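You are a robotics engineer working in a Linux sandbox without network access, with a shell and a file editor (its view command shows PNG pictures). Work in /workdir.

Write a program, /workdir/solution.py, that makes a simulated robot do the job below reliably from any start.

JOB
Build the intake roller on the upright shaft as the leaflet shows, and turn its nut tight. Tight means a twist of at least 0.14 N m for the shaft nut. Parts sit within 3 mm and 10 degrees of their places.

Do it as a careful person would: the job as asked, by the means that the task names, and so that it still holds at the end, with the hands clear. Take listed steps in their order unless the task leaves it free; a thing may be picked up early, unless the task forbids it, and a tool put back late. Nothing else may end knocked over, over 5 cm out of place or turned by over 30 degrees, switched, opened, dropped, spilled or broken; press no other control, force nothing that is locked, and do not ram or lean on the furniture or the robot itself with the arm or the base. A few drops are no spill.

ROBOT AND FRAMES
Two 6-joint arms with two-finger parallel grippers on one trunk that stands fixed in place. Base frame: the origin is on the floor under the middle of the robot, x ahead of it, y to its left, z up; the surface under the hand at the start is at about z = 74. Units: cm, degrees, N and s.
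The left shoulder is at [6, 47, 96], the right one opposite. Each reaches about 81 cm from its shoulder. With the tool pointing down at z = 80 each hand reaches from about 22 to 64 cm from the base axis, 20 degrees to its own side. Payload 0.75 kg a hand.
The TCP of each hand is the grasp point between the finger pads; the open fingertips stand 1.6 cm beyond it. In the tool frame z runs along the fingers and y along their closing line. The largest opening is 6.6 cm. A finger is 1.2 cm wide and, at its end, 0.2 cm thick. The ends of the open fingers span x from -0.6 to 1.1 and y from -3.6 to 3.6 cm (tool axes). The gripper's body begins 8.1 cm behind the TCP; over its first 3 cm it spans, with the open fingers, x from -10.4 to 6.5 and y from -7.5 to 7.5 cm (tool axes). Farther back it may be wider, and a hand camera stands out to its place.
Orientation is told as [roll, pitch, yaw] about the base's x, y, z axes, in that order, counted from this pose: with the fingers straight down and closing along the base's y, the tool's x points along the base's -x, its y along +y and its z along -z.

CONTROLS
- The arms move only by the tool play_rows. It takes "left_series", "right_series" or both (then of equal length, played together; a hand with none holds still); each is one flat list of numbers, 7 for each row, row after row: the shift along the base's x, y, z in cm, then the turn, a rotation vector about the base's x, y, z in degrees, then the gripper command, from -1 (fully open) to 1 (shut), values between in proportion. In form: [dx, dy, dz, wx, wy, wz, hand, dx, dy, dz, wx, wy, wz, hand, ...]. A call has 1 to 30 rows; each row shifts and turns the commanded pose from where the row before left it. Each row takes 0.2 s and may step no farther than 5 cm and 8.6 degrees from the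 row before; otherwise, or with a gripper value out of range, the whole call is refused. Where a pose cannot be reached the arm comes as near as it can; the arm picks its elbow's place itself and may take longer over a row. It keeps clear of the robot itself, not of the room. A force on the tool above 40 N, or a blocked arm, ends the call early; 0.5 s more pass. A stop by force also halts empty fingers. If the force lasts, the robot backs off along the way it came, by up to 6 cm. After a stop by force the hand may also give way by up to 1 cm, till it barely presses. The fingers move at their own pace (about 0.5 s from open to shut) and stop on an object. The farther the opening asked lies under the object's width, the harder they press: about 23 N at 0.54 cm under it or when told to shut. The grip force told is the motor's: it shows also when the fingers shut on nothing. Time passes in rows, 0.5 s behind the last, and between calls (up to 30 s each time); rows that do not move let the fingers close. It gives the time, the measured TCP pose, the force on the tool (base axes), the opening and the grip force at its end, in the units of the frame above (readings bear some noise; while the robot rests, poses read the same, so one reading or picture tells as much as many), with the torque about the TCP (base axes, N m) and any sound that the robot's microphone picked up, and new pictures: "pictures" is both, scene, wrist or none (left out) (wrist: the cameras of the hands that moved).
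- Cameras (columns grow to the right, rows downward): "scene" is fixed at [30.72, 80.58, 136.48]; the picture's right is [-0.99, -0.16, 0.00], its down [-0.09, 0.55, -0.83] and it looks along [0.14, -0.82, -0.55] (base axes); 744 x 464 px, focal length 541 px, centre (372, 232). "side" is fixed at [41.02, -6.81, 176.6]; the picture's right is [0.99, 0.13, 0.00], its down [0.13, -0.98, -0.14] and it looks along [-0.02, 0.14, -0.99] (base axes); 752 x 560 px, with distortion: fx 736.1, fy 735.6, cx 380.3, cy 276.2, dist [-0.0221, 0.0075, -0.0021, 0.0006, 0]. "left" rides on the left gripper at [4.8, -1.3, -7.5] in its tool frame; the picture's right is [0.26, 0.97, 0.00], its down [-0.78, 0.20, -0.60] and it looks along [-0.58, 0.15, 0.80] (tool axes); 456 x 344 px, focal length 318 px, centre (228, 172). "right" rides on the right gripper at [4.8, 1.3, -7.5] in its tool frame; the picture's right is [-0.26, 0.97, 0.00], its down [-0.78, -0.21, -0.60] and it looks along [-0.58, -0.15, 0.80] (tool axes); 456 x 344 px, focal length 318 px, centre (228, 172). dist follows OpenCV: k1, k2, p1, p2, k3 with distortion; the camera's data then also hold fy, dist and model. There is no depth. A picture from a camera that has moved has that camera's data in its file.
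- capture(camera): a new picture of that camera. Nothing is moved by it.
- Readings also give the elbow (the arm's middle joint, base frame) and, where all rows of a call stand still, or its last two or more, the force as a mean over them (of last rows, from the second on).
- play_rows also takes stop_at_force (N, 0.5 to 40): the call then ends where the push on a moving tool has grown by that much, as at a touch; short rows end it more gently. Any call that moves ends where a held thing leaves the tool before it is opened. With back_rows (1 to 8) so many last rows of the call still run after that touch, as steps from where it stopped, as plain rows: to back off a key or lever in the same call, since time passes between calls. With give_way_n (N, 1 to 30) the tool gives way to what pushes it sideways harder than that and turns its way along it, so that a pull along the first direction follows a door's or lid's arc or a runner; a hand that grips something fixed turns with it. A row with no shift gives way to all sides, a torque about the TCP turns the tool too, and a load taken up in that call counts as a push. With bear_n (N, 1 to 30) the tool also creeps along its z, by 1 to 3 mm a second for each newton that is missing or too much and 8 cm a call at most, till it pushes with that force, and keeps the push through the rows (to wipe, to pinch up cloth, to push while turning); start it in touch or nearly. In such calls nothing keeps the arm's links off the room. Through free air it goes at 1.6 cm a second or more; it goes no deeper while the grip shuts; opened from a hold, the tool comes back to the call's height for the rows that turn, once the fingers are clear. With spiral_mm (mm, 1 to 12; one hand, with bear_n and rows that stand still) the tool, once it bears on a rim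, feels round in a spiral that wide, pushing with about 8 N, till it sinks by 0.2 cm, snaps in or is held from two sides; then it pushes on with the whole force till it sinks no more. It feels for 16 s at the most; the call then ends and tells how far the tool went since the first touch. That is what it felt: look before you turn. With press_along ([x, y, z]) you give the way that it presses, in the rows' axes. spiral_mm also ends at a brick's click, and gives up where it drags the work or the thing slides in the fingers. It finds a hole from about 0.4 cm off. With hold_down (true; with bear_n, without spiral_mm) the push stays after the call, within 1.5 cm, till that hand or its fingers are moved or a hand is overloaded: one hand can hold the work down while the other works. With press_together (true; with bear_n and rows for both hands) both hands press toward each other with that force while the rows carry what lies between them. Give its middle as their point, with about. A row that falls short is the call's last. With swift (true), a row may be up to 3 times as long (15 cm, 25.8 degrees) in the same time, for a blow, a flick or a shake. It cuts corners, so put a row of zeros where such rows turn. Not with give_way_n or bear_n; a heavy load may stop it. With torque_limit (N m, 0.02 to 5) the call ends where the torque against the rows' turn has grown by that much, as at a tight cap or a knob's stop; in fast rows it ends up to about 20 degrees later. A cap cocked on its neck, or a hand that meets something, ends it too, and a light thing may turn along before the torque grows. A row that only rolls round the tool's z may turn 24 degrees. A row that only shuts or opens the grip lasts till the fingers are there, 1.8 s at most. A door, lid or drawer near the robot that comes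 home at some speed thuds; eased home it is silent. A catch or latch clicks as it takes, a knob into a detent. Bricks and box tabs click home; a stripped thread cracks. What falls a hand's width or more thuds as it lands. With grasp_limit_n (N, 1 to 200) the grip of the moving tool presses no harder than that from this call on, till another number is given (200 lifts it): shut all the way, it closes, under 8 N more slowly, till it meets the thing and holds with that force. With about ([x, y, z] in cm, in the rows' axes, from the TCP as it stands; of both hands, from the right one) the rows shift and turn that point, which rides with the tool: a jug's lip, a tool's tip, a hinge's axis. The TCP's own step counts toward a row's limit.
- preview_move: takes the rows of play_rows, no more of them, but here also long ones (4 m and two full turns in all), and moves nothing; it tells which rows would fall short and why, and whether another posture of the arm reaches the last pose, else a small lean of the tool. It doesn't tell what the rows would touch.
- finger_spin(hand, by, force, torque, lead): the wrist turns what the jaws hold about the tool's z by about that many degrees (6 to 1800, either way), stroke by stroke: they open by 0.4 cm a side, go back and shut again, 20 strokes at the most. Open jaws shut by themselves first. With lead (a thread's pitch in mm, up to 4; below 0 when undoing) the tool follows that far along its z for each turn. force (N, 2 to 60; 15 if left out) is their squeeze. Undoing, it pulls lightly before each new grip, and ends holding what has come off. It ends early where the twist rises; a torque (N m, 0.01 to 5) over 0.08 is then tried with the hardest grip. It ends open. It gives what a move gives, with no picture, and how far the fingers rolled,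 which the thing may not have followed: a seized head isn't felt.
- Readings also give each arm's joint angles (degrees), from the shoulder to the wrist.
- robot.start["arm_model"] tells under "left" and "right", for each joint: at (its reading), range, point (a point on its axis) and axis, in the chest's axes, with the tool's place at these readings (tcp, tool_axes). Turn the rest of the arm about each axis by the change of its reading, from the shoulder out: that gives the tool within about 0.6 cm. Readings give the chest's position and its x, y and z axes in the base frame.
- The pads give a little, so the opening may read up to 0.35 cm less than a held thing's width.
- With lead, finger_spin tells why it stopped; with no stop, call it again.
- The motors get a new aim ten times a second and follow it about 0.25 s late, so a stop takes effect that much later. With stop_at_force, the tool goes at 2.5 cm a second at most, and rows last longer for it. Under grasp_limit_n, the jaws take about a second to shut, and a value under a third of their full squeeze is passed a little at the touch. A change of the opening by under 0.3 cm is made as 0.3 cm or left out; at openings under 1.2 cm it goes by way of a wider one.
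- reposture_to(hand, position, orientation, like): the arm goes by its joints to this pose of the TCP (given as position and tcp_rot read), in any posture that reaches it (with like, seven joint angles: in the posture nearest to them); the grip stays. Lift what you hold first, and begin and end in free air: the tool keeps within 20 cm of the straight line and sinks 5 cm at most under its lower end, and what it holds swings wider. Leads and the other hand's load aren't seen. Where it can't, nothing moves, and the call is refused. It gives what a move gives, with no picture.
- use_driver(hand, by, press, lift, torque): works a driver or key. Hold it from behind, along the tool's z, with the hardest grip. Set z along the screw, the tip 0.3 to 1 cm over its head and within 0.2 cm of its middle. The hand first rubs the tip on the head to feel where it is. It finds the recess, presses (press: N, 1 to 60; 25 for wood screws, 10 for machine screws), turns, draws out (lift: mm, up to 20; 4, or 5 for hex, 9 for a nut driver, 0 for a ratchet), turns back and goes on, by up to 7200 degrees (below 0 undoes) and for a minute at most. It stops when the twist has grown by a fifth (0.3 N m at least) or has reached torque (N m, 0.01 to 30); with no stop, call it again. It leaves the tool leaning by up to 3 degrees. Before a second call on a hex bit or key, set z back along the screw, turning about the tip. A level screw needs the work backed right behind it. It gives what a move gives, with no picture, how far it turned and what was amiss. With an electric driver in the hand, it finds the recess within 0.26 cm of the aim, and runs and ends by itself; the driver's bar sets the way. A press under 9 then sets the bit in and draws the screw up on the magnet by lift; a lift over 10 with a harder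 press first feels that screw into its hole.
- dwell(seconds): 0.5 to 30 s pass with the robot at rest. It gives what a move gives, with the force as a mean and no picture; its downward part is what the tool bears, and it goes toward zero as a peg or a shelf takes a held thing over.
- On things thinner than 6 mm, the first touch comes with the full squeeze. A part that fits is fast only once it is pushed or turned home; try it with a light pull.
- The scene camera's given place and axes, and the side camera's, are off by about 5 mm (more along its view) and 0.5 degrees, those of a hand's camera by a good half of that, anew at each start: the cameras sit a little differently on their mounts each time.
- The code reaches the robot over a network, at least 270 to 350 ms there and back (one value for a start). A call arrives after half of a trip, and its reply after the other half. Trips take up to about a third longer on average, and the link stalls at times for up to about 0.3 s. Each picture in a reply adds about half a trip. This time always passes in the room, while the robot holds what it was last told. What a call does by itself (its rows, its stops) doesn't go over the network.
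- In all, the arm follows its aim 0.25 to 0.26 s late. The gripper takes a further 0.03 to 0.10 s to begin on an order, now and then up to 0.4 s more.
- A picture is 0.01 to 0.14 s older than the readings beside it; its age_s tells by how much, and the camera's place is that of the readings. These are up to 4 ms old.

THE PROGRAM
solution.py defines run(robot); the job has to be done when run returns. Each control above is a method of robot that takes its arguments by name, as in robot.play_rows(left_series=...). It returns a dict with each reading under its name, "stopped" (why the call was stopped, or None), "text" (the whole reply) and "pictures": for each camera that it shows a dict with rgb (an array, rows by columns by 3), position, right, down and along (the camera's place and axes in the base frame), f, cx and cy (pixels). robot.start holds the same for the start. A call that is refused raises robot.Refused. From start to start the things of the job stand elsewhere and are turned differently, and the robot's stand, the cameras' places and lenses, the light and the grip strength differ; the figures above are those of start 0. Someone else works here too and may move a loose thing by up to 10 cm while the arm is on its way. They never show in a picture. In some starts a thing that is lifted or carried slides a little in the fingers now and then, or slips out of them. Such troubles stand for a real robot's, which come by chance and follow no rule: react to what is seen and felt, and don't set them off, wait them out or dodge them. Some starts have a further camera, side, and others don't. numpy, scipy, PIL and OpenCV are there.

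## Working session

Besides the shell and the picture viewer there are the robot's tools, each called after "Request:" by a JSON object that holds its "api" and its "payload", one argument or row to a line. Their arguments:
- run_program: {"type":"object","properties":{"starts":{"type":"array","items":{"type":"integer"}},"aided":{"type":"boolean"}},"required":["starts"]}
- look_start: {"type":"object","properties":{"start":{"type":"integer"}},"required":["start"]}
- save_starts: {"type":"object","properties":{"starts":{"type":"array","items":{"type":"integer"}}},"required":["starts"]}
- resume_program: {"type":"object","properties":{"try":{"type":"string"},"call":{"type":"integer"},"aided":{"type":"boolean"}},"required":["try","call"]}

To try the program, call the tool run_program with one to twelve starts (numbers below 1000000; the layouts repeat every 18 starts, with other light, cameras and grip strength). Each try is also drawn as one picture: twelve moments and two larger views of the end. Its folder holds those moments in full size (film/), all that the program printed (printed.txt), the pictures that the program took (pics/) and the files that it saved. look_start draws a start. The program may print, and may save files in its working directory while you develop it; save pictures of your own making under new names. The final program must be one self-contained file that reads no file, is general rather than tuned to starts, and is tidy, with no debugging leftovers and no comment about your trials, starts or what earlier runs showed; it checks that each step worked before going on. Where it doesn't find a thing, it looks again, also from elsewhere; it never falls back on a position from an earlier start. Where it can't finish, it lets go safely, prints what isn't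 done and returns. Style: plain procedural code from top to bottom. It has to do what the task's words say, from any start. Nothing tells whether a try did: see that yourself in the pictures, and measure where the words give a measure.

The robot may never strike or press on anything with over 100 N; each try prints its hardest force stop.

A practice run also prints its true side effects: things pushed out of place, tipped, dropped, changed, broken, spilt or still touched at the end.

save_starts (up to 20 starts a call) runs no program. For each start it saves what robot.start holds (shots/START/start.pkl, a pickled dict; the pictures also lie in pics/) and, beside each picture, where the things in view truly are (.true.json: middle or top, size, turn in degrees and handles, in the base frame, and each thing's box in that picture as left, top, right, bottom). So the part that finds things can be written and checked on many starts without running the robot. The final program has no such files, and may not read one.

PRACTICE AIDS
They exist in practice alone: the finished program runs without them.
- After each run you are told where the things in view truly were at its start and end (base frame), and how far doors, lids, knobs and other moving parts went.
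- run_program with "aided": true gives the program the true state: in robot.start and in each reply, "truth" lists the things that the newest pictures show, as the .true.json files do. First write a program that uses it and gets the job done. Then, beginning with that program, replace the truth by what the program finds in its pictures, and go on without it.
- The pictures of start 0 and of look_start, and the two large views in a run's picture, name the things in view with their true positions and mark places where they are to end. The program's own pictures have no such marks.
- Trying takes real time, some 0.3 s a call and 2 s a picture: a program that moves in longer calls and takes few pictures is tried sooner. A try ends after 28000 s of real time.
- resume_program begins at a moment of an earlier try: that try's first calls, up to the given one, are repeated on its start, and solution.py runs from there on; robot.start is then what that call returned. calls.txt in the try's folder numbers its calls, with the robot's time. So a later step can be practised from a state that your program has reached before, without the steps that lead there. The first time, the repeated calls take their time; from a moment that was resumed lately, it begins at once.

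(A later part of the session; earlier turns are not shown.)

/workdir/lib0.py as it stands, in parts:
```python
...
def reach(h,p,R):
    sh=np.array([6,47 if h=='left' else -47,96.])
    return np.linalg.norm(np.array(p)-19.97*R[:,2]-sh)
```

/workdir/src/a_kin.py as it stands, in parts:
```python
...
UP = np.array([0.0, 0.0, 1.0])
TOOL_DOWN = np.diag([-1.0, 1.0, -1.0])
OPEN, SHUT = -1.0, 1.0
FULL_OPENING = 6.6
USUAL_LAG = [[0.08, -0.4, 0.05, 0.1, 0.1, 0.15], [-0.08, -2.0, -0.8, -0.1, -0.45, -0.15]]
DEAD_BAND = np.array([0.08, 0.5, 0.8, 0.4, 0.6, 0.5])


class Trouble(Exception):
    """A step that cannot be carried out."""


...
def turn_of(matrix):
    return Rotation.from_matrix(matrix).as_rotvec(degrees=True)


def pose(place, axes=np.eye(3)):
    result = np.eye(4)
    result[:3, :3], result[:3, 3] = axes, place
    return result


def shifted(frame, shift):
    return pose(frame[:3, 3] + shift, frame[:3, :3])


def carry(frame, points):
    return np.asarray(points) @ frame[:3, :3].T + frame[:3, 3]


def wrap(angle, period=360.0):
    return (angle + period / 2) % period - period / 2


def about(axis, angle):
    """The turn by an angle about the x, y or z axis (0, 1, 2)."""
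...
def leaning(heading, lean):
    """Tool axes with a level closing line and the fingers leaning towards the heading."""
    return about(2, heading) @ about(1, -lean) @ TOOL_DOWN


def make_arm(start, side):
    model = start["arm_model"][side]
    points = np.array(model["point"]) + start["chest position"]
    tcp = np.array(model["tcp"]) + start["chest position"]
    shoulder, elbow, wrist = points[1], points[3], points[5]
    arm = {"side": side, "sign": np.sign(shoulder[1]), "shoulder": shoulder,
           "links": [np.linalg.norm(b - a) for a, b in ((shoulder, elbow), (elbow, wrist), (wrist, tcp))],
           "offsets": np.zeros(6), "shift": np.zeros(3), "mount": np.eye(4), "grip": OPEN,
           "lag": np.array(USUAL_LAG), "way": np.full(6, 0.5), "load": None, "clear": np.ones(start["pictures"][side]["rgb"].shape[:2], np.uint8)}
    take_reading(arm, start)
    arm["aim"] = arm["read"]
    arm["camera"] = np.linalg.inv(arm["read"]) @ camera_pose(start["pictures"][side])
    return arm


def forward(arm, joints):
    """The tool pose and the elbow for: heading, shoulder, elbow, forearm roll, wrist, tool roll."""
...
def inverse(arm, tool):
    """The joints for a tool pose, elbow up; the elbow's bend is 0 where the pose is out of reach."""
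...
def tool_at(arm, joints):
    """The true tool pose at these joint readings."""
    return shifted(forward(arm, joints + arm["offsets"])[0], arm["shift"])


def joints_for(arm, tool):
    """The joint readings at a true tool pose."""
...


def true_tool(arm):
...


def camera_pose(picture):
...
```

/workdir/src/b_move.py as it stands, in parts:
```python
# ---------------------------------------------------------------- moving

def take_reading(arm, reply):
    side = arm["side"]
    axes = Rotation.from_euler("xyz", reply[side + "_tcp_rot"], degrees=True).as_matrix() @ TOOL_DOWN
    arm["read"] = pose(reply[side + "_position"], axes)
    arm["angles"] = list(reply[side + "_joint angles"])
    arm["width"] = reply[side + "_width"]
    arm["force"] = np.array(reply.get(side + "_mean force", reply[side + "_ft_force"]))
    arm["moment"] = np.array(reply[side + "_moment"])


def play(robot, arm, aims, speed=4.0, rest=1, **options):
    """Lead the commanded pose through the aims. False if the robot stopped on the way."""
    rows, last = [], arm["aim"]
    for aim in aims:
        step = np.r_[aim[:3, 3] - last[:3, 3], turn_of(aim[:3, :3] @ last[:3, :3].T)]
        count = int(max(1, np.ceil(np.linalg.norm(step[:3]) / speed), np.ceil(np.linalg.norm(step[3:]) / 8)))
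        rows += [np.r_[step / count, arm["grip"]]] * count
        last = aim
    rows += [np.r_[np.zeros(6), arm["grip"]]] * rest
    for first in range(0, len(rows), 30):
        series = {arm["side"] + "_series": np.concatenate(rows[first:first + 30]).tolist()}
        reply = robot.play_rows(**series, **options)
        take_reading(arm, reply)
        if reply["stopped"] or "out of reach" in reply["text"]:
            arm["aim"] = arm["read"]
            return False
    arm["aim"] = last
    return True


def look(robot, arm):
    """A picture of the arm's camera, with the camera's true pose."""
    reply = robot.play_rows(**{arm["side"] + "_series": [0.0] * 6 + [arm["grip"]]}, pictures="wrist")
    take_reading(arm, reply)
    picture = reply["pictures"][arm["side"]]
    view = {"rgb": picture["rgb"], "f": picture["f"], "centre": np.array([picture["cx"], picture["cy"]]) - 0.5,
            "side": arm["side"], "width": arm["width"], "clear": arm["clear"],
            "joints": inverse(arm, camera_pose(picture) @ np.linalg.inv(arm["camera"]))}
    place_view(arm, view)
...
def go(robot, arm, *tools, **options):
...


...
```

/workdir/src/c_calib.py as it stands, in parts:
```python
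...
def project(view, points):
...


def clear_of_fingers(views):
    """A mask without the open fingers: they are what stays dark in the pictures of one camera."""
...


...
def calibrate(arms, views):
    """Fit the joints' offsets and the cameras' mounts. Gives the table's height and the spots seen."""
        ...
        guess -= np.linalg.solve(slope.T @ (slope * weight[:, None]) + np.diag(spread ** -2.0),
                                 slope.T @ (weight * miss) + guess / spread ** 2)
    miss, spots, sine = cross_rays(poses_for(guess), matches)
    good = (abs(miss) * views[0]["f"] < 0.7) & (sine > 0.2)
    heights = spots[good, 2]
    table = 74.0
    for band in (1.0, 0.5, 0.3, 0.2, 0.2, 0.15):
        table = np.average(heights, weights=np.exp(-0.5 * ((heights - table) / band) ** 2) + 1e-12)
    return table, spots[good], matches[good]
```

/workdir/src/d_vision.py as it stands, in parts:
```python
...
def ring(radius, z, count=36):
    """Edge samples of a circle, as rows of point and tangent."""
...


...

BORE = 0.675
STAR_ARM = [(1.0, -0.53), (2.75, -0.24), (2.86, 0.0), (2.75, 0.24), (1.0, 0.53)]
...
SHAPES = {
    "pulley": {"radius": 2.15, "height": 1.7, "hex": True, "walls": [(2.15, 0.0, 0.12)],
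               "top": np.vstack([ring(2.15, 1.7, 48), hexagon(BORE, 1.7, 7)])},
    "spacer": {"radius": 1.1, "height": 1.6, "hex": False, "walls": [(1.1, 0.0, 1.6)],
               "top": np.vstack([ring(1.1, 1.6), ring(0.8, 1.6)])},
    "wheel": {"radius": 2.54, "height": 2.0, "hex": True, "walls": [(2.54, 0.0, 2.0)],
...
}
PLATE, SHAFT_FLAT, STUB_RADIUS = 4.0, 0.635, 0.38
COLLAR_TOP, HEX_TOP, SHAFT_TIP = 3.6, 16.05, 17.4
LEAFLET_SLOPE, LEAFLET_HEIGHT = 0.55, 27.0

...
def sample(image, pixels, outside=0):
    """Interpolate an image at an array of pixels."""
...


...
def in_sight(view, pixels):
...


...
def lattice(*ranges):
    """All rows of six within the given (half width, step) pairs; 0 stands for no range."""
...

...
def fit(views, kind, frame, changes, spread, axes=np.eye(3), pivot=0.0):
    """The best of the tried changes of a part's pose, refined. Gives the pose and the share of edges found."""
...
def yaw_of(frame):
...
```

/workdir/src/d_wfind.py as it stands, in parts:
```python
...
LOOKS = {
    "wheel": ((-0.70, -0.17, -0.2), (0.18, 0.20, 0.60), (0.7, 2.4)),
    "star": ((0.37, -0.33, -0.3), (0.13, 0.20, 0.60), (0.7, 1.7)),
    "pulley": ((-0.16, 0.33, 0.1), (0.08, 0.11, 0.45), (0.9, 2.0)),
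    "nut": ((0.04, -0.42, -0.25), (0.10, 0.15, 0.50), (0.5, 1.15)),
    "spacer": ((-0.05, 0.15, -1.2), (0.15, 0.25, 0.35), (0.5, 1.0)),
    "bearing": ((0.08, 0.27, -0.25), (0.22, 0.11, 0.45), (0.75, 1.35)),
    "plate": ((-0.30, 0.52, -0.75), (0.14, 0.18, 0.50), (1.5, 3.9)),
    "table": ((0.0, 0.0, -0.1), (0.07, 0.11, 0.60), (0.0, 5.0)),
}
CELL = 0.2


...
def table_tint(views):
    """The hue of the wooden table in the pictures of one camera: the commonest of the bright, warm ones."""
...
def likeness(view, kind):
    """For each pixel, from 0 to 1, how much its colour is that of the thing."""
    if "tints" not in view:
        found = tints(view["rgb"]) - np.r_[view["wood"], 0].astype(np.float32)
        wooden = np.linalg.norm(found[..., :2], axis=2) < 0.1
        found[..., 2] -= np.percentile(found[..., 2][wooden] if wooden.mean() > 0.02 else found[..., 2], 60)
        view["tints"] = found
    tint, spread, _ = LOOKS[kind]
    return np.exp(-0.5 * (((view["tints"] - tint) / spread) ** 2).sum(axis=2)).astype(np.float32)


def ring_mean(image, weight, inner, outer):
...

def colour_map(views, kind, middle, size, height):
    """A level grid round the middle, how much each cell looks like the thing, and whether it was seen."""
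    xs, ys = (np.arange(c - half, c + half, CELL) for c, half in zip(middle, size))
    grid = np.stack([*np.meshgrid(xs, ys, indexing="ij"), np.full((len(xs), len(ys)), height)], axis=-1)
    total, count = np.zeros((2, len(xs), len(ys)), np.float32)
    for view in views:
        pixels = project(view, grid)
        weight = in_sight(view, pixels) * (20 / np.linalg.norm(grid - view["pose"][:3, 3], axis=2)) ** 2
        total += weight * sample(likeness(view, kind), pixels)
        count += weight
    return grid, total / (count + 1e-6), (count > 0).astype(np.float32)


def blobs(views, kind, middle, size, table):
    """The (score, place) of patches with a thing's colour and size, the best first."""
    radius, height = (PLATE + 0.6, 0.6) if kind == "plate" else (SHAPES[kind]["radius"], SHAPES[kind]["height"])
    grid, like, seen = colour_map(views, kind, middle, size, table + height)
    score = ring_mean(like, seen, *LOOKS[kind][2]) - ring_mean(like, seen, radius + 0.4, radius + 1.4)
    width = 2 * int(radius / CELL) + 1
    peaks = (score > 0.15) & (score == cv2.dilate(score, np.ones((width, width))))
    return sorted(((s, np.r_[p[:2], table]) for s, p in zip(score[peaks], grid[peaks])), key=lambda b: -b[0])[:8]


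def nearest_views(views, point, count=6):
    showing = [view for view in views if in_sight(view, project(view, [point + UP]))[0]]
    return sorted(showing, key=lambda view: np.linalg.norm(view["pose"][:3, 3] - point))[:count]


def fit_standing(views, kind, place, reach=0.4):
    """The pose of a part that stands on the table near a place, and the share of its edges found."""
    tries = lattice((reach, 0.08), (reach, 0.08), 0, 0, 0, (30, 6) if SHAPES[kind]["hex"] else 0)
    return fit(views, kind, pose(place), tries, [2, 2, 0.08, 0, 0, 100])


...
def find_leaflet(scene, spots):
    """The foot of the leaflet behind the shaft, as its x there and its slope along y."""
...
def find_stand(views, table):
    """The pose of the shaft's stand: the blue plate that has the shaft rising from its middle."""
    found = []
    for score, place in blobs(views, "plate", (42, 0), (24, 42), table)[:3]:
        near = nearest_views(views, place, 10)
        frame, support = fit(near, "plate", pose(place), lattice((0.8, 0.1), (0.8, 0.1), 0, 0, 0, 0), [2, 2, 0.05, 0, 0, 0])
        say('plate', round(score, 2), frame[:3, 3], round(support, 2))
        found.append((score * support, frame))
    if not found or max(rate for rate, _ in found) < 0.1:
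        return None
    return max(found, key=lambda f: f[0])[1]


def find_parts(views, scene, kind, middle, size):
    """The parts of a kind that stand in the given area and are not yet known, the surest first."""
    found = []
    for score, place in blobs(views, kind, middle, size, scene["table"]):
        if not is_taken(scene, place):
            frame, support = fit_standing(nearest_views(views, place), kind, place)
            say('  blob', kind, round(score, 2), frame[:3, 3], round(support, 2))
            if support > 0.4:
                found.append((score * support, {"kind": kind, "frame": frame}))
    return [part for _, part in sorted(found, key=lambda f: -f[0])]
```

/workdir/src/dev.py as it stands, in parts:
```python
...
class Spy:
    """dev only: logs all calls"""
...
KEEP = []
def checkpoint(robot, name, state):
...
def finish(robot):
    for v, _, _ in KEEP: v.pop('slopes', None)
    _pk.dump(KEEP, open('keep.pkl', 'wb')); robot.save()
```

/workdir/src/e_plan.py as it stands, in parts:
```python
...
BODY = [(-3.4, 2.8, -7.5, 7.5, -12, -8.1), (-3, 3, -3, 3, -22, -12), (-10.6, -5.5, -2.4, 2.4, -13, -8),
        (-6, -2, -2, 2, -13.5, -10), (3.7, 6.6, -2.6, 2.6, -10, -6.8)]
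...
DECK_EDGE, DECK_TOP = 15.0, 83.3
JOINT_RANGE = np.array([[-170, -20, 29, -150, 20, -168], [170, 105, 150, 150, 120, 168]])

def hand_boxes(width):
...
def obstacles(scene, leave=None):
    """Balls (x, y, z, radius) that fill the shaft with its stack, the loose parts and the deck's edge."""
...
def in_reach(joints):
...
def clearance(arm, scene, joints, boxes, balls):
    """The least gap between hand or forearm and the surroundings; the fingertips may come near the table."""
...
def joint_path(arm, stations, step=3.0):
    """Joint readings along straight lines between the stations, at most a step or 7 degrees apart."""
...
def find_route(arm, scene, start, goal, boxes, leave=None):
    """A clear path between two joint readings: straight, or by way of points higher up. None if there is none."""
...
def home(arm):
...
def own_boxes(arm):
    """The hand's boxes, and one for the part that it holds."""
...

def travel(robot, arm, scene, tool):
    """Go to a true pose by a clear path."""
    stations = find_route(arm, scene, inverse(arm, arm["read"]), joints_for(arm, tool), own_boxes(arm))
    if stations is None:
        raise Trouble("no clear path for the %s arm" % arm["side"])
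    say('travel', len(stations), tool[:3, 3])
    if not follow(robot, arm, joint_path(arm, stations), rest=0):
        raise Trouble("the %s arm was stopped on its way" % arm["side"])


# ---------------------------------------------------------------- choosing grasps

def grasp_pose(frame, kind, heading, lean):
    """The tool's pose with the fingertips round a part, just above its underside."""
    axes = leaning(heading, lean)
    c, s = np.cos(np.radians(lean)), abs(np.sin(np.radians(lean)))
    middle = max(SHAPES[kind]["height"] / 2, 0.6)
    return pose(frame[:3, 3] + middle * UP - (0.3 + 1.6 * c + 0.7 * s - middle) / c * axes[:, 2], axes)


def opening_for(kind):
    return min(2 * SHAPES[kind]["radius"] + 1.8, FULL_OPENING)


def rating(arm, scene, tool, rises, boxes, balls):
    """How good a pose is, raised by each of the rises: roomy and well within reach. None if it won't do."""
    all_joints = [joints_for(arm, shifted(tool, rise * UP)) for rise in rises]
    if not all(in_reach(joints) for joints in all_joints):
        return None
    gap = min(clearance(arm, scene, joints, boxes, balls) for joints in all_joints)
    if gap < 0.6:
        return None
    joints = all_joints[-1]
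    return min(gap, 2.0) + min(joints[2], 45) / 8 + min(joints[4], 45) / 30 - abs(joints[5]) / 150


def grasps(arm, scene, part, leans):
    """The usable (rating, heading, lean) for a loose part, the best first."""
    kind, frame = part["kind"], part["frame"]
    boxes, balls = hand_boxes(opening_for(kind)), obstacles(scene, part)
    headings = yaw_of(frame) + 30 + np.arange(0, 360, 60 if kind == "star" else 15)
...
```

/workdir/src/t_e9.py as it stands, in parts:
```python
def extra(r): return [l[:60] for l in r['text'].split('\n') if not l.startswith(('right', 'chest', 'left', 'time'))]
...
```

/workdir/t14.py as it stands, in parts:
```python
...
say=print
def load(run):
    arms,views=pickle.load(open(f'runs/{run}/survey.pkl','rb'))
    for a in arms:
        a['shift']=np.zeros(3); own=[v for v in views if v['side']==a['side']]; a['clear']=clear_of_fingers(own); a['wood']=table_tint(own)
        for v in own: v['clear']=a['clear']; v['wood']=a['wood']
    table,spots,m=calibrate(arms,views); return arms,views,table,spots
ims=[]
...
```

View /workdir/v/a.jpg

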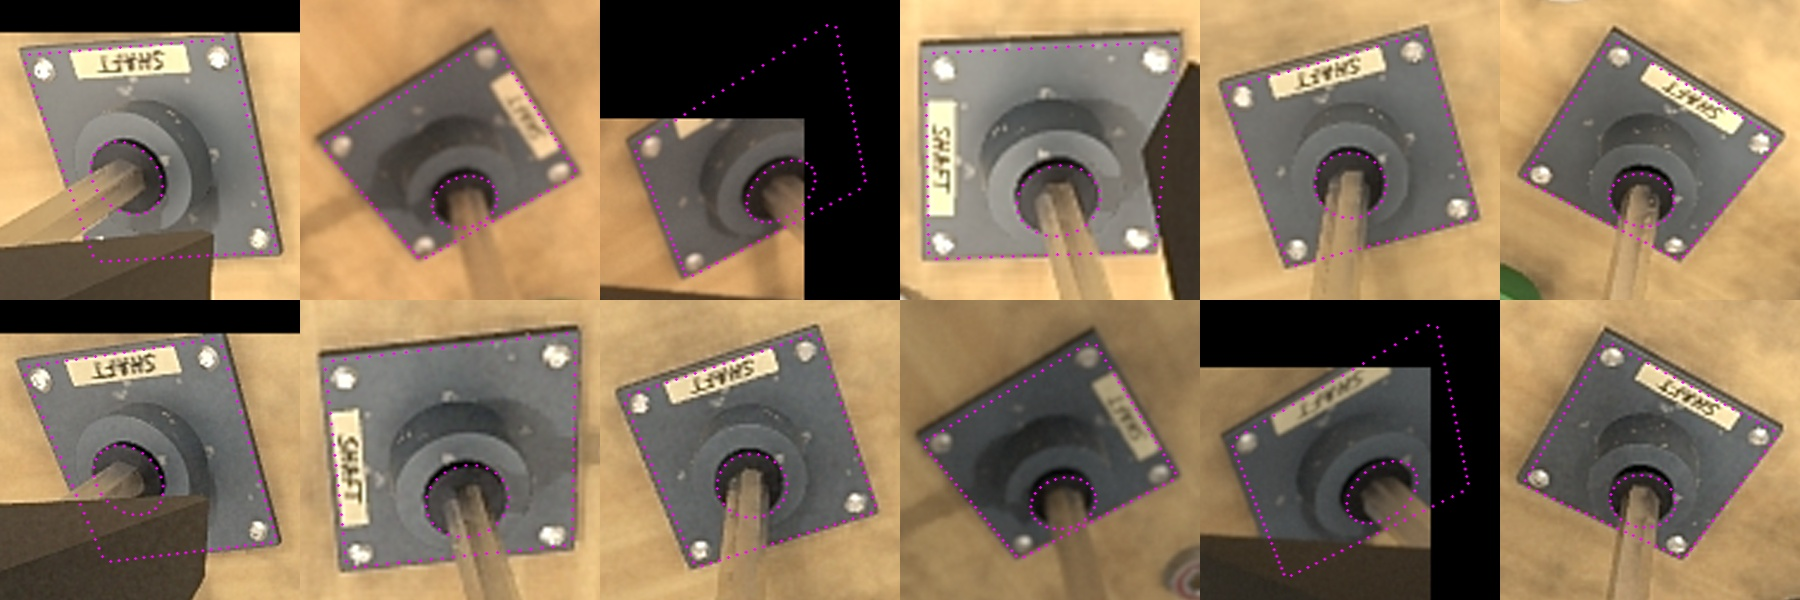

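```bash
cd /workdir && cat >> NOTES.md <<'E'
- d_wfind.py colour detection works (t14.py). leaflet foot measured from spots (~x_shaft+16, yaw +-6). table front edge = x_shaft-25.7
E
python3 - <<'E'
s=open('/workdir/src/a_kin.py').read()
s=s.replace('''class Trouble(Exception):
    """A step that cannot be carried out."""
''','''class Mishap(Exception):
    """A step went wrong and may be tried again."""


class Trouble(Exception):
    """The job cannot be finished."""
''')
a=s.index('    arm = {"side": side'); b=s.index('    take_reading(arm, start)')
s=s[:a]+'''    arm = {"side": side, "sign": np.sign(shoulder[1]), "shoulder": shoulder,
           "links": [np.linalg.norm(b - a) for a, b in ((shoulder, elbow), (elbow, wrist), (wrist, tcp))],
           "offsets": np.zeros(6), "shift": np.zeros(3), "mount": np.eye(4), "clear": None, "wood": None,
           "lag": np.array(USUAL_LAG), "way": np.full(6, 0.5), "unsure": True, "grip": OPEN, "load": None}
'''+s[b:]
open('/workdir/src/a_kin.py','w').write(s)

open('/workdir/src/b_move.py','w').write('''# ---------------------------------------------------------------- moving

def take_reading(arm, reply):
    side = arm["side"]
    axes = Rotation.from_euler("xyz", reply[side + "_tcp_rot"], degrees=True).as_matrix() @ TOOL_DOWN
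    arm["read"] = pose(reply[side + "_position"], axes)
    arm["angles"] = list(reply[side + "_joint angles"])
    arm["width"] = reply[side + "_width"]
    arm["twist"] = -np.dot(reply[side + "_moment"], axes[:, 2])
    arm["force"] = np.array(reply.get(side + "_mean force", reply[side + "_ft_force"]))  #DEV


def holds(arm, kind):
    return abs(arm["width"] + 0.12 - 2 * SHAPES[kind]["radius"]) < 0.45


def play(robot, arm, aims, speed=4.0, rest=0, **options):
    """Lead the commanded pose through the aims, then rest for some rows. Gives the last reply."""
    rows, last = [], arm["aim"]
    for aim in aims:
        step = np.r_[aim[:3, 3] - last[:3, 3], turn_of(aim[:3, :3] @ last[:3, :3].T)]
        count = int(max(1, np.ceil(np.linalg.norm(step[:3]) / speed), np.ceil(np.linalg.norm(step[3:]) / 8.4)))
        rows += [np.r_[step / count, arm["grip"]]] * count
        last = aim
    rows += [np.r_[np.zeros(6), arm["grip"]]] * rest
    for first in range(0, len(rows), 30):
        series = {arm["side"] + "_series": np.concatenate(rows[first:first + 30]).tolist()}
        reply = robot.play_rows(**series, **options)
        take_reading(arm, reply)
        if reply["stopped"] or "out of reach" in reply["text"]:
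            say('STOPPED', reply['stopped'], extra(reply))
            arm["aim"] = forward(arm, inverse(arm, arm["read"]) + arm["lag"].mean(axis=0))[0]
            arm["unsure"] = True
            raise Mishap("the %s arm was stopped" % arm["side"])
    arm["aim"] = last
    if arm["load"] is not None and arm["width"] < 0.5:
        raise Mishap("the %s has left the hand" % arm["load"]["kind"])
    return reply


def reposture(robot, arm, aim):
    """Go to a commanded pose by the joints, which also makes the command known exactly."""
    angles = Rotation.from_matrix(aim[:3, :3] @ TOOL_DOWN).as_euler("xyz", degrees=True)
    take_reading(arm, robot.reposture_to(hand=arm["side"], position=aim[:3, 3].tolist(), orientation=angles.tolist(),
                                         like=arm["angles"]))
    arm["aim"], arm["unsure"] = aim, False


def follow(robot, arm, path, **options):
    """Move through joint readings. Each joint's command leads by the lag that it has shown in that direction."""
    aims, last = [], inverse(arm, arm["read"])
    for joints in path:
        moving = abs(joints - last) > LEAST_MOVE
        arm["way"], last = np.where(moving, joints > last, arm["way"]), np.where(moving, joints, last)
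        aims.append(forward(arm, joints + arm["way"] * arm["lag"][0] + (1 - arm["way"]) * arm["lag"][1])[0])
    play(robot, arm, aims, **options)


def steer(robot, arm, tool, learn=0.6):
    """A short move to a true pose; in free air the lags are learnt. Gives the shift that is left over."""
    goal = joints_for(arm, tool)
    now = inverse(arm, arm["read"])  #DEV
    follow(robot, arm, [goal], speed=2.0, rest=1)
    left = goal - inverse(arm, arm["read"])
    say('  steer', goal - now, 'left', left, 'mm', 10 * (tool[:3, 3] - true_tool(arm)[:3, 3]), 'F', arm['force'], 'bend %.0f' % goal[2])
    arm["lag"] += learn * np.clip(left, -0.6, 0.6) * [arm["way"], 1 - arm["way"]]
    return tool[:3, 3] - true_tool(arm)[:3, 3]


def set_opening(arm, width):
    arm["grip"] = float(np.clip(1 - 2 * width / FULL_OPENING, OPEN, SHUT))


def shut(robot, arm, force):
    arm["grip"] = SHUT
    play(robot, arm, [], rest=2, grasp_limit_n=force)


def let_go(robot, arm, width):
    arm["load"] = None
    set_opening(arm, width)
    play(robot, arm, [], rest=2)


def look(robot, arm):
    """A picture of the arm's camera, with the camera's true pose."""
    picture = play(robot, arm, [], rest=1, pictures="wrist")["pictures"][arm["side"]]
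    view = {"rgb": np.asarray(picture["rgb"]), "f": picture["f"], "side": arm["side"], "wood": arm["wood"],
            "centre": np.array([picture["cx"], picture["cy"]]) - 0.5, "clear": arm["clear"],
            "joints": inverse(arm, camera_pose(picture) @ np.linalg.inv(arm["camera"]))}
    place_view(arm, view)
    return view


def place_view(arm, view):
    view["tool"] = tool_at(arm, view["joints"])
    view["pose"] = view["tool"] @ arm["mount"] @ arm["camera"]


''')
s=open('/workdir/src/a_kin.py').read()
s=s.replace('DEAD_BAND = np.array([0.08, 0.5, 0.8, 0.4, 0.6, 0.5])','LEAST_MOVE = np.array([0.04, 0.25, 0.4, 0.2, 0.3, 0.25])')
open('/workdir/src/a_kin.py','w').write(s)

s=open('/workdir/src/d_wfind.py').read()
s=s.replace('"plate": ((-0.30, 0.52, -0.75)','"plate": ((-0.24, 0.43, -0.65)')
a=s.index('def colour_map'); b=s.index('def nearest_views')
s=s[:a]+'''def colour_map(views, kind, middle, size, height):
    """A level grid round the middle, how much each cell looks like the thing and like the table, and if it was seen."""
    xs, ys = (np.arange(c - half, c + half, CELL) for c, half in zip(middle, size))
    grid = np.stack([*np.meshgrid(xs, ys, indexing="ij"), np.full((len(xs), len(ys)), height)], axis=-1)
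    total = np.zeros((len(xs), len(ys), 3), np.float32)
    for view in views:
        pixels = project(view, grid)
        layers = np.dstack([likeness(view, kind), likeness(view, "table"), np.ones(view["clear"].shape, np.float32)])
        weight = in_sight(view, pixels) / ((grid - view["pose"][:3, 3]) ** 2).sum(axis=2)
        total += weight[..., None] * sample(layers, pixels)
    like, wood, seen = (total / (total[..., 2:] + 1e-9)).transpose(2, 0, 1)
    return grid, like, wood, seen


def blobs(views, kind, middle, size, table):
    """The (score, place) of patches with a thing's colour and size, the best first."""
    radius, height = (PLATE + 0.6, 0.6) if kind == "plate" else (SHAPES[kind]["radius"], SHAPES[kind]["height"])
    grid, like, wood, seen = colour_map(views, kind, middle, size, table + height)
    score = ring_mean(like, seen, *LOOKS[kind][2]) - ring_mean(like, seen, radius + 0.4, radius + 1.4)
    score *= np.clip(0.4 + ring_mean(wood, seen, radius + 0.8, radius + 2), 0, 1)
    width = 2 * int(radius / CELL) + 1
    peaks = (score > 0.15) & (score == cv2.dilate(score, np.ones((width, width))))
    return sorted(((s, np.r_[p[:2], table]) for s, p in zip(score[peaks], grid[peaks])), key=lambda b: -b[0])[:8]


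def looks_like(view, kind, frame, thing=None):
    """How much the top of a part at this pose has its own colour, or that of another thing; 0 where it is hidden."""
    face = np.vstack([ring(r, SHAPES[kind]["height"], 16)[:, :3] for r in np.linspace(*LOOKS[kind][2], 5)[1:-1]])
    pixels = project(view, carry(frame, face))
    return (sample(likeness(view, thing or kind), pixels) * in_sight(view, pixels)).mean()


'''+s[b:]
s=s.replace('''    tint, spread, _ = LOOKS[kind]
    return np.exp(-0.5 * (((view["tints"] - tint) / spread) ** 2).sum(axis=2)).astype(np.float32)
''','''    if kind not in view:
        tint, spread, _ = LOOKS[kind]
        view[kind] = np.exp(-0.5 * (((view["tints"] - tint) / spread) ** 2).sum(axis=2)).astype(np.float32)
    return view[kind]
''')
s=s.replace('lattice((0.8, 0.1), (0.8, 0.1), 0, 0, 0, 0), [2, 2, 0.05, 0, 0, 0])','lattice((0.8, 0.1), (0.8, 0.1), 0, 0, 0, (4, 2)), [2, 2, 0.05, 0, 0, 3])')
s=s.replace('if support > 0.4:','if support > 0.5:')
s=s.replace('''def fit_standing(views, kind, place, reach=0.4):
    """The pose of a part that stands on the table near a place, and the share of its edges found."""
    tries = lattice((reach, 0.08), (reach, 0.08), 0, 0, 0, (30, 6) if SHAPES[kind]["hex"] else 0)
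    return fit(views, kind, pose(place), tries, [2, 2, 0.08, 0, 0, 100])
''','''def fit_standing(views, kind, frame, reach=0.4):
    """The pose of a part that stands near the given one, and the share of its edges found."""
    tries = lattice((reach, 0.08), (reach, 0.08), 0, 0, 0, (30, 6) if SHAPES[kind]["hex"] else 0)
    return fit(views, kind, frame, tries, [2, 2, 0.08, 0, 0, 100])
''').replace('fit_standing(nearest_views(views, place), kind, place)','fit_standing(nearest_views(views, place), kind, pose(place))')
s+='''def take_stock(views, scene, middle, size):
    """Forget the parts in whose place the bare table shows, and find those that are missing."""
    scene["loose"] = [part for part in scene["loose"] if np.mean(
        [0] + [looks_like(view, part["kind"], part["frame"], "table")
               for view in nearest_views(views, part["frame"][:3, 3], 3)] * 9) < 0.35]
    for kind in SHAPES_BY_COLOUR:
        missing = ORDER.count(kind) - [part["kind"] for part in scene["loose"] + scene["stack"]].count(kind)
        if missing > 0:
            scene["loose"] += find_parts(views, scene, kind, middle, size)[:missing]


def bare_places(views, scene):
    """Places with bare table all round them."""
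    grid, _, wood, seen = colour_map(views, "table", scene["shaft"][:2, 3], (25, 25), scene["table"])
    return grid[::12, ::12][ring_mean(wood, seen, 0, 4.5)[::12, ::12] > 0.5]


'''
s=s.replace('CELL = 0.2\n','SHAPES_BY_COLOUR = list(LOOKS)[:6]\nCELL = 0.2\n')
open('/workdir/src/d_wfind.py','w').write(s)
s=open('/workdir/src/d_vision.py').read()
s=s.replace('= 4.0, 0.635','= 4.1, 0.635').replace('BORE = 0.675','ORDER = ["pulley", "spacer", "wheel", "spacer", "star", "spacer", "wheel", "bearing", "nut"]\nBORE = 0.675')
open('/workdir/src/d_vision.py','w').write(s)

s=open('/workdir/src/e_plan.py').read()
a=s.index('def travel('); 
s=s[:a]+'''def travel(robot, arm, scene, tool):
    """Go to a true pose by a clear path."""
    if arm["unsure"]:
        reposture(robot, arm, arm["aim"])
    stations = find_route(arm, scene, inverse(arm, arm["read"]), joints_for(arm, tool), own_boxes(arm))
    if stations is None:
        raise Mishap("there is no clear path for the %s arm" % arm["side"])
    say('travel', len(stations), tool[:3, 3])
    follow(robot, arm, joint_path(arm, stations))


def go_home(robot, arm, scene):
    if np.linalg.norm(true_tool(arm)[:3, 3] - home(arm)[:3, 3]) > 3:
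        travel(robot, arm, scene, home(arm))


# ---------------------------------------------------------------- choosing poses

def grasp_pose(frame, kind, heading, lean):
    """The tool's pose with the fingertips round a part, just above its underside."""
    axes = leaning(heading, lean)
    c, s = np.cos(np.radians(lean)), abs(np.sin(np.radians(lean)))
    middle = max(SHAPES[kind]["height"] / 2, 0.6)
    return pose(frame[:3, 3] + middle * UP - (0.3 + 1.6 * c + 0.7 * s - middle) / c * axes[:, 2], axes)


def opening_for(kind):
    return min(2 * SHAPES[kind]["radius"] + 1.8, FULL_OPENING)


def on_shaft(scene, height, yaw=0.0):
    return pose(scene["shaft"][:3, 3] + height * UP, about(2, yaw))


def stack_top(scene):
    return COLLAR_TOP + sum(SHAPES[part["kind"]]["height"] for part in scene["stack"])


def bearing_of(arm, point):
    return np.degrees(np.arctan2(*(point - arm["shoulder"])[1::-1]))


def rating(arm, scene, tool, rises, boxes, balls, bend=0):
    """How good a pose is, raised by each of the rises: roomy and well within reach. None if it won't do."""
    all_joints = [joints_for(arm, shifted(tool, rise * UP)) for rise in rises]
    if not all(in_reach(joints) and joints[2] > bend for joints in all_joints):
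        return None
    gap = min(clearance(arm, scene, joints, boxes, balls) for joints in all_joints)
    if gap < 0.6:
        return None
    joints = all_joints[-1]
    return min(gap, 2.0) + min(joints[2], 45) / 8 + min(joints[4], 45) / 30 - abs(joints[5]) / 150


def best_of(options):
    """The best of some tuples that begin with a rating, or None."""
    return max((option for option in options if option[0] is not None), key=lambda option: option[0], default=None)


def vantage(arm, scene, point, distances, swing=0):
    """A clear pose from which the camera looks down on a point, from the first distance that allows it."""
    boxes, balls = hand_boxes(FULL_OPENING), obstacles(scene)
    for distance in distances:
        target = carry(arm["camera"], distance * np.array([0, -0.2, 0.98]))
        options = []
        for heading in bearing_of(arm, point) + swing + np.array([0, -25, 25, -50, 50]):
            for lean in range(-10, 41, 10):
                tool = pose(point - leaning(heading, lean) @ target, leaning(heading, lean))
                rate = rating(arm, scene, tool, (0,), boxes, balls)
                if rate is not None and clearance(arm, scene, joints_for(arm, tool), boxes, balls) > 1.8:
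                    options.append((rate - abs(lean - 5) / 20, tool))
        if options:
            return best_of(options)[1]
    return None


def grasps(arm, scene, part, leans):
    """The usable (rating, heading, lean) for a loose part, the best first."""
    kind, frame = part["kind"], part["frame"]
    boxes, balls = hand_boxes(opening_for(kind)), obstacles(scene, part)
    headings = yaw_of(frame) + 30 + np.arange(0, 360, 60 if kind == "star" else 15)
    found = [(rating(arm, scene, grasp_pose(frame, kind, heading, lean), (0, 4), boxes, balls), heading, lean)
             for heading in headings for lean in leans]
    return sorted([(rate - abs(lean) / 20 + scene["whim"] * np.sin(heading + lean + scene["whim"]), heading, lean)
                   for rate, heading, lean in found if rate is not None], reverse=True)


def held_by(part, heading, lean):
    return np.linalg.inv(grasp_pose(part["frame"], part["kind"], heading, lean)) @ part["frame"]


def best_yaw(arm, scene, kind, held):
    """The (rating, yaw) at which a part, held so, goes onto the shaft best. None if it can't be taken there."""
    boxes, balls = hand_boxes(2 * SHAPES[kind]["radius"]), obstacles(scene)
    yaws = yaw_of(scene["shaft"]) + np.arange(0, 360, 60 if SHAPES[kind]["hex"] else 15)
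    return best_of((rating(arm, scene, on_shaft(scene, SHAFT_TIP + 0.5, yaw) @ np.linalg.inv(held), (0, 1.5),
                           boxes, balls, 33), yaw) for yaw in yaws)


def turning_room(arm, scene, held, most):
    """The longest run of falling yaws, up to so many degrees, through which the nut can be turned."""
    boxes, balls = hand_boxes(opening_for("nut")), obstacles(scene)[1:]
    yaws = np.arange(360, -360, -YAW_STEP)
    rates = [rating(arm, scene, on_shaft(scene, NUT_START, yaw) @ np.linalg.inv(held), (0,), boxes, balls, 36)
             for yaw in yaws[:len(yaws) // 2]] * 2
    for count in range(int(most / YAW_STEP) + 1, 6, -1):
        runs = [(min(rates[k:k + count]), k) for k in range(len(yaws) - count) if None not in rates[k:k + count]]
        if runs:
            return yaws[max(runs)[1]:][:count]
    return yaws[:0]


def direct_grasp(arm, scene, part):
    """The best (rating, heading, lean) with which the arm can both pick a part up and put it on the shaft."""
    leans = range(scene["nut lean"] if part["kind"] == "nut" else 0, max(31, scene["nut lean"] + 1), 5)
    options, found = grasps(arm, scene, part, leans), []
    for lean in leans:
        for rate, heading, _ in [option for option in options if option[2] == lean][:4]:
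            placing = best_yaw(arm, scene, part["kind"], held_by(part, heading, lean))
            if placing is not None:
                found.append((rate + placing[0], heading, lean))
    return best_of(found)


def resting_pose(arm, scene, kind, held, near):
    """A pose that sets a part, held so, on a free place from which the builder can take it to the shaft."""
    builder = scene["builder"]
    taken = [(scene["shaft"][:3, 3], 11)] + [(part["frame"][:3, 3], 7) for part in scene["loose"]]
    places = [p for p in scene["bare"] if p[0] > DECK_EDGE + 9 and all(np.linalg.norm(p - q) > room for q, room in taken)]
    places.sort(key=lambda p: np.linalg.norm(p - near) + 3 * max(np.hypot(*(p - builder["shoulder"])[:2]), 52))
    boxes, balls = hand_boxes(opening_for(kind)), obstacles(scene)
    for place in places:
        frames = [pose(place, about(2, yaw)) for yaw in range(0, 360, 20)]
        best = best_of((rating(arm, scene, frame @ np.linalg.inv(held), (0, 4), boxes, balls, 35), frame)
                       for frame in frames)
        if best is not None and direct_grasp(builder, scene, {"kind": kind, "frame": best[1]}):
            return best[1] @ np.linalg.inv(held)
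    return None


def relay_grasp(arms, scene, part):
    """An arm, a heading and a lean with which a part can be brought within the builder's reach."""
    without = dict(scene, loose=[other for other in scene["loose"] if other is not part])
    options = [(*option, k) for k, arm in enumerate(arms) for lean in range(0, 41, 5)
               for option in grasps(arm, scene, part, [lean])[:1]]
    for _, heading, lean, k in sorted(options, reverse=True):
        if resting_pose(arms[k], without, part["kind"], held_by(part, heading, lean), part["frame"][:3, 3]) is not None:
            return arms[k], heading, lean
    raise Trouble("the %s cannot be reached" % part["kind"])


'''
s=s.replace('JOINT_RANGE =','YAW_STEP = 7.5\nJOINT_RANGE =')
open('/workdir/src/e_plan.py','w').write(s)
s=open('/workdir/src/d_vision.py').read()
s=s.replace('LEAFLET_SLOPE,','NUT_START, PITCH = 17.2, 0.125\nLEAFLET_SLOPE,',1)
open('/workdir/src/d_vision.py','w').write(s)
s=open('/workdir/src/dev.py').read()
s+='''def extra(r): return [l[:200] for l in r['text'].split('\\n') if not l.startswith(('right', 'chest', 'left', 'time'))]
'''
s=s.replace("for v, _, _ in KEEP: v.pop('slopes', None)","KEEP[:] = [(slim(v), k, f) for v, k, f in KEEP]")
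s+='''def slim(v): return {k: x for k, x in v.items() if k in ('rgb', 'f', 'side', 'wood', 'centre', 'clear', 'joints', 'tool', 'pose')}
'''
open('/workdir/src/dev.py','w').write(s)
E
cat > src/f_steps.py <<'E'
# ---------------------------------------------------------------- looking round
# Poses for the left arm as x, y, z, heading and lean; the right arm's are their mirror image.

SURVEY = [(26, 34, 104, 0, -12), (38, 34, 103, -15, -15), (36, 26, 100, 30, 22), (44, 22, 100, -20, 0),
          (42, 14, 100, -40, 28), (42, 22, 101, -110, -8), (42, 8, 100, -70, 10), (35, 13, 104, -30, -12),
          (30, 2, 101, 20, 5), (24, 6, 104, -15, -14)]
WORK_AREA = (30, 42)


def survey(robot, arms, shift=(0, 0, 0)):
    """Pictures of the whole table by both hands, which begin and end at home."""
    views = []
    for arm in arms:
        arm["grip"] = OPEN
        for x, y, z, heading, lean in SURVEY:
            play(robot, arm, [shifted(pose([x, y * arm["sign"], z], leaning(heading * arm["sign"], lean)), shift)])
            views.append(look(robot, arm))
        play(robot, arm, [home(arm)])
    return views


def get_to_know(robot, arms, scene):
    """Calibrate the arms, and find the table, the stand, the leaflet and the parts."""
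    for arm in arms:
        reposture(robot, arm, home(arm))
    views = []
    for shift in ((0, 0, 0), (-3, 4, 2)):
        views += survey(robot, arms, shift)
        for arm in arms:
            own = [view for view in views if view["side"] == arm["side"]]
            arm["clear"], arm["wood"] = clear_of_fingers(own), table_tint(own)
            for view in own:
                view["clear"], view["wood"] = arm["clear"], arm["wood"]
        scene["table"], spots = calibrate(arms, views)
        _pk.dump((arms, [slim(v) for v in views]), open('survey.pkl', 'wb'))  #DEV
        say('table', scene['table'], len(spots), *[(a['offsets'], a['shift'], a['mount'][:3, 3]) for a in arms])
        scene["shaft"] = find_stand(views, scene["table"])
        if scene["shaft"] is not None:
            break
    else:
        raise Trouble("the shaft was not found")
    scene["back"] = find_leaflet(scene, spots)
    scene["bare"] = bare_places(views, scene)
    scene["builder"] = min(arms, key=lambda arm: np.linalg.norm(arm["shoulder"] - scene["shaft"][:3, 3]))
    take_stock(views, scene, scene["shaft"][:2, 3], WORK_AREA)
    say('back', scene['back'], 'bare', len(scene['bare']), 'found', [(p['kind'], *p['frame'][:2, 3].round(1).tolist()) for p in scene['loose']])


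def measure_shaft(robot, scene):
    """Measure the shaft's tip and the turn of its flats from close by, in the postures in which it is built up."""
    arm = scene["builder"]
    tip = carry(scene["shaft"], SHAFT_TIP * UP)
    heading = bearing_of(arm, tip)
    views = []
    for roll, least in ((0, 5), (55, 5), (0, 30), (-55, 5), (25, 15), (-25, 15)):
        tools = [pose(tip + 2.2 * UP, leaning(heading, lean) @ about(2, roll)) @ pose([1.0, 0, -1.5])
                 for lean in range(least, 50, 5)]
        tool = next((tool for tool in tools if joints_for(arm, tool)[2] > 40), None)
        if tool is None:
            raise Trouble("the shaft cannot be reached")
        travel(robot, arm, scene, tool)
        views.append(look(robot, arm))
    frame, _ = fit(views, "shaft", scene["shaft"], lattice((0.5, 0.06), (0.5, 0.06), 0, 0, 0, (30, 10)), [0.5, 0.5, 0.1, 0, 0, 100])
    frame, support = fit(views, "shaft", frame, lattice((0.1, 0.05), (0.1, 0.05), (0.3, 0.06), 0, 0, (6, 3)), [0.3, 0.3, 0.2, 0, 0, 100])
    say('shaft', frame[:3, 3] - scene['shaft'][:3, 3], frame[:3, 3], yaw_of(frame), support); KEEP.extend((v, 'shaft', frame) for v in views)
    if support < 0.35:
        raise Mishap("the shaft's tip was not made out")
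    scene["shaft"] = frame
    nut = {"kind": "nut", "frame": np.eye(4)}
    rooms = [(min(len(turning_room(arm, scene, held_by(nut, 0, lean), 90)), 13), -lean) for lean in range(5, 41, 5)]
    scene["nut lean"] = -max(rooms)[1]
    say('nut lean', rooms)


def find_on_shaft(robot, scene, kind, expected):
    """The pose of a part that is on the shaft, first looked for at the expected height. None if it isn't seen."""
    arm = scene["builder"]
    arm["grip"] = OPEN
    low = stack_top(scene) - 0.3
    for height, swing in ((expected, 0), (SHAFT_TIP - 2, 30), (expected, -40)):
        tool = vantage(arm, scene, carry(scene["shaft"], (height + 1) * UP), (13, 16, 19, 22, 25, 28), swing)
        if tool is None:
            continue
        travel(robot, arm, scene, tool)
        view = look(robot, arm)
        heights = [h for h in np.arange(low, SHAFT_TIP + 0.3, 0.06) if looks_like(view, kind, on_shaft(scene, h)) > 0.25]
        say('on shaft?', kind, 'colour at expected %.2f' % looks_like(view, kind, on_shaft(scene, expected)), len(heights)); KEEP.append((view, kind, on_shaft(scene, expected)))
        if heights:
            tries = np.array([[0, 0, h, 0, 0, yaw] for h in heights for yaw in range(0, 60 if SHAPES[kind]["hex"] else 1, 6)])
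            start = on_shaft(scene, 0) @ pose([0, 0, np.median(heights)])
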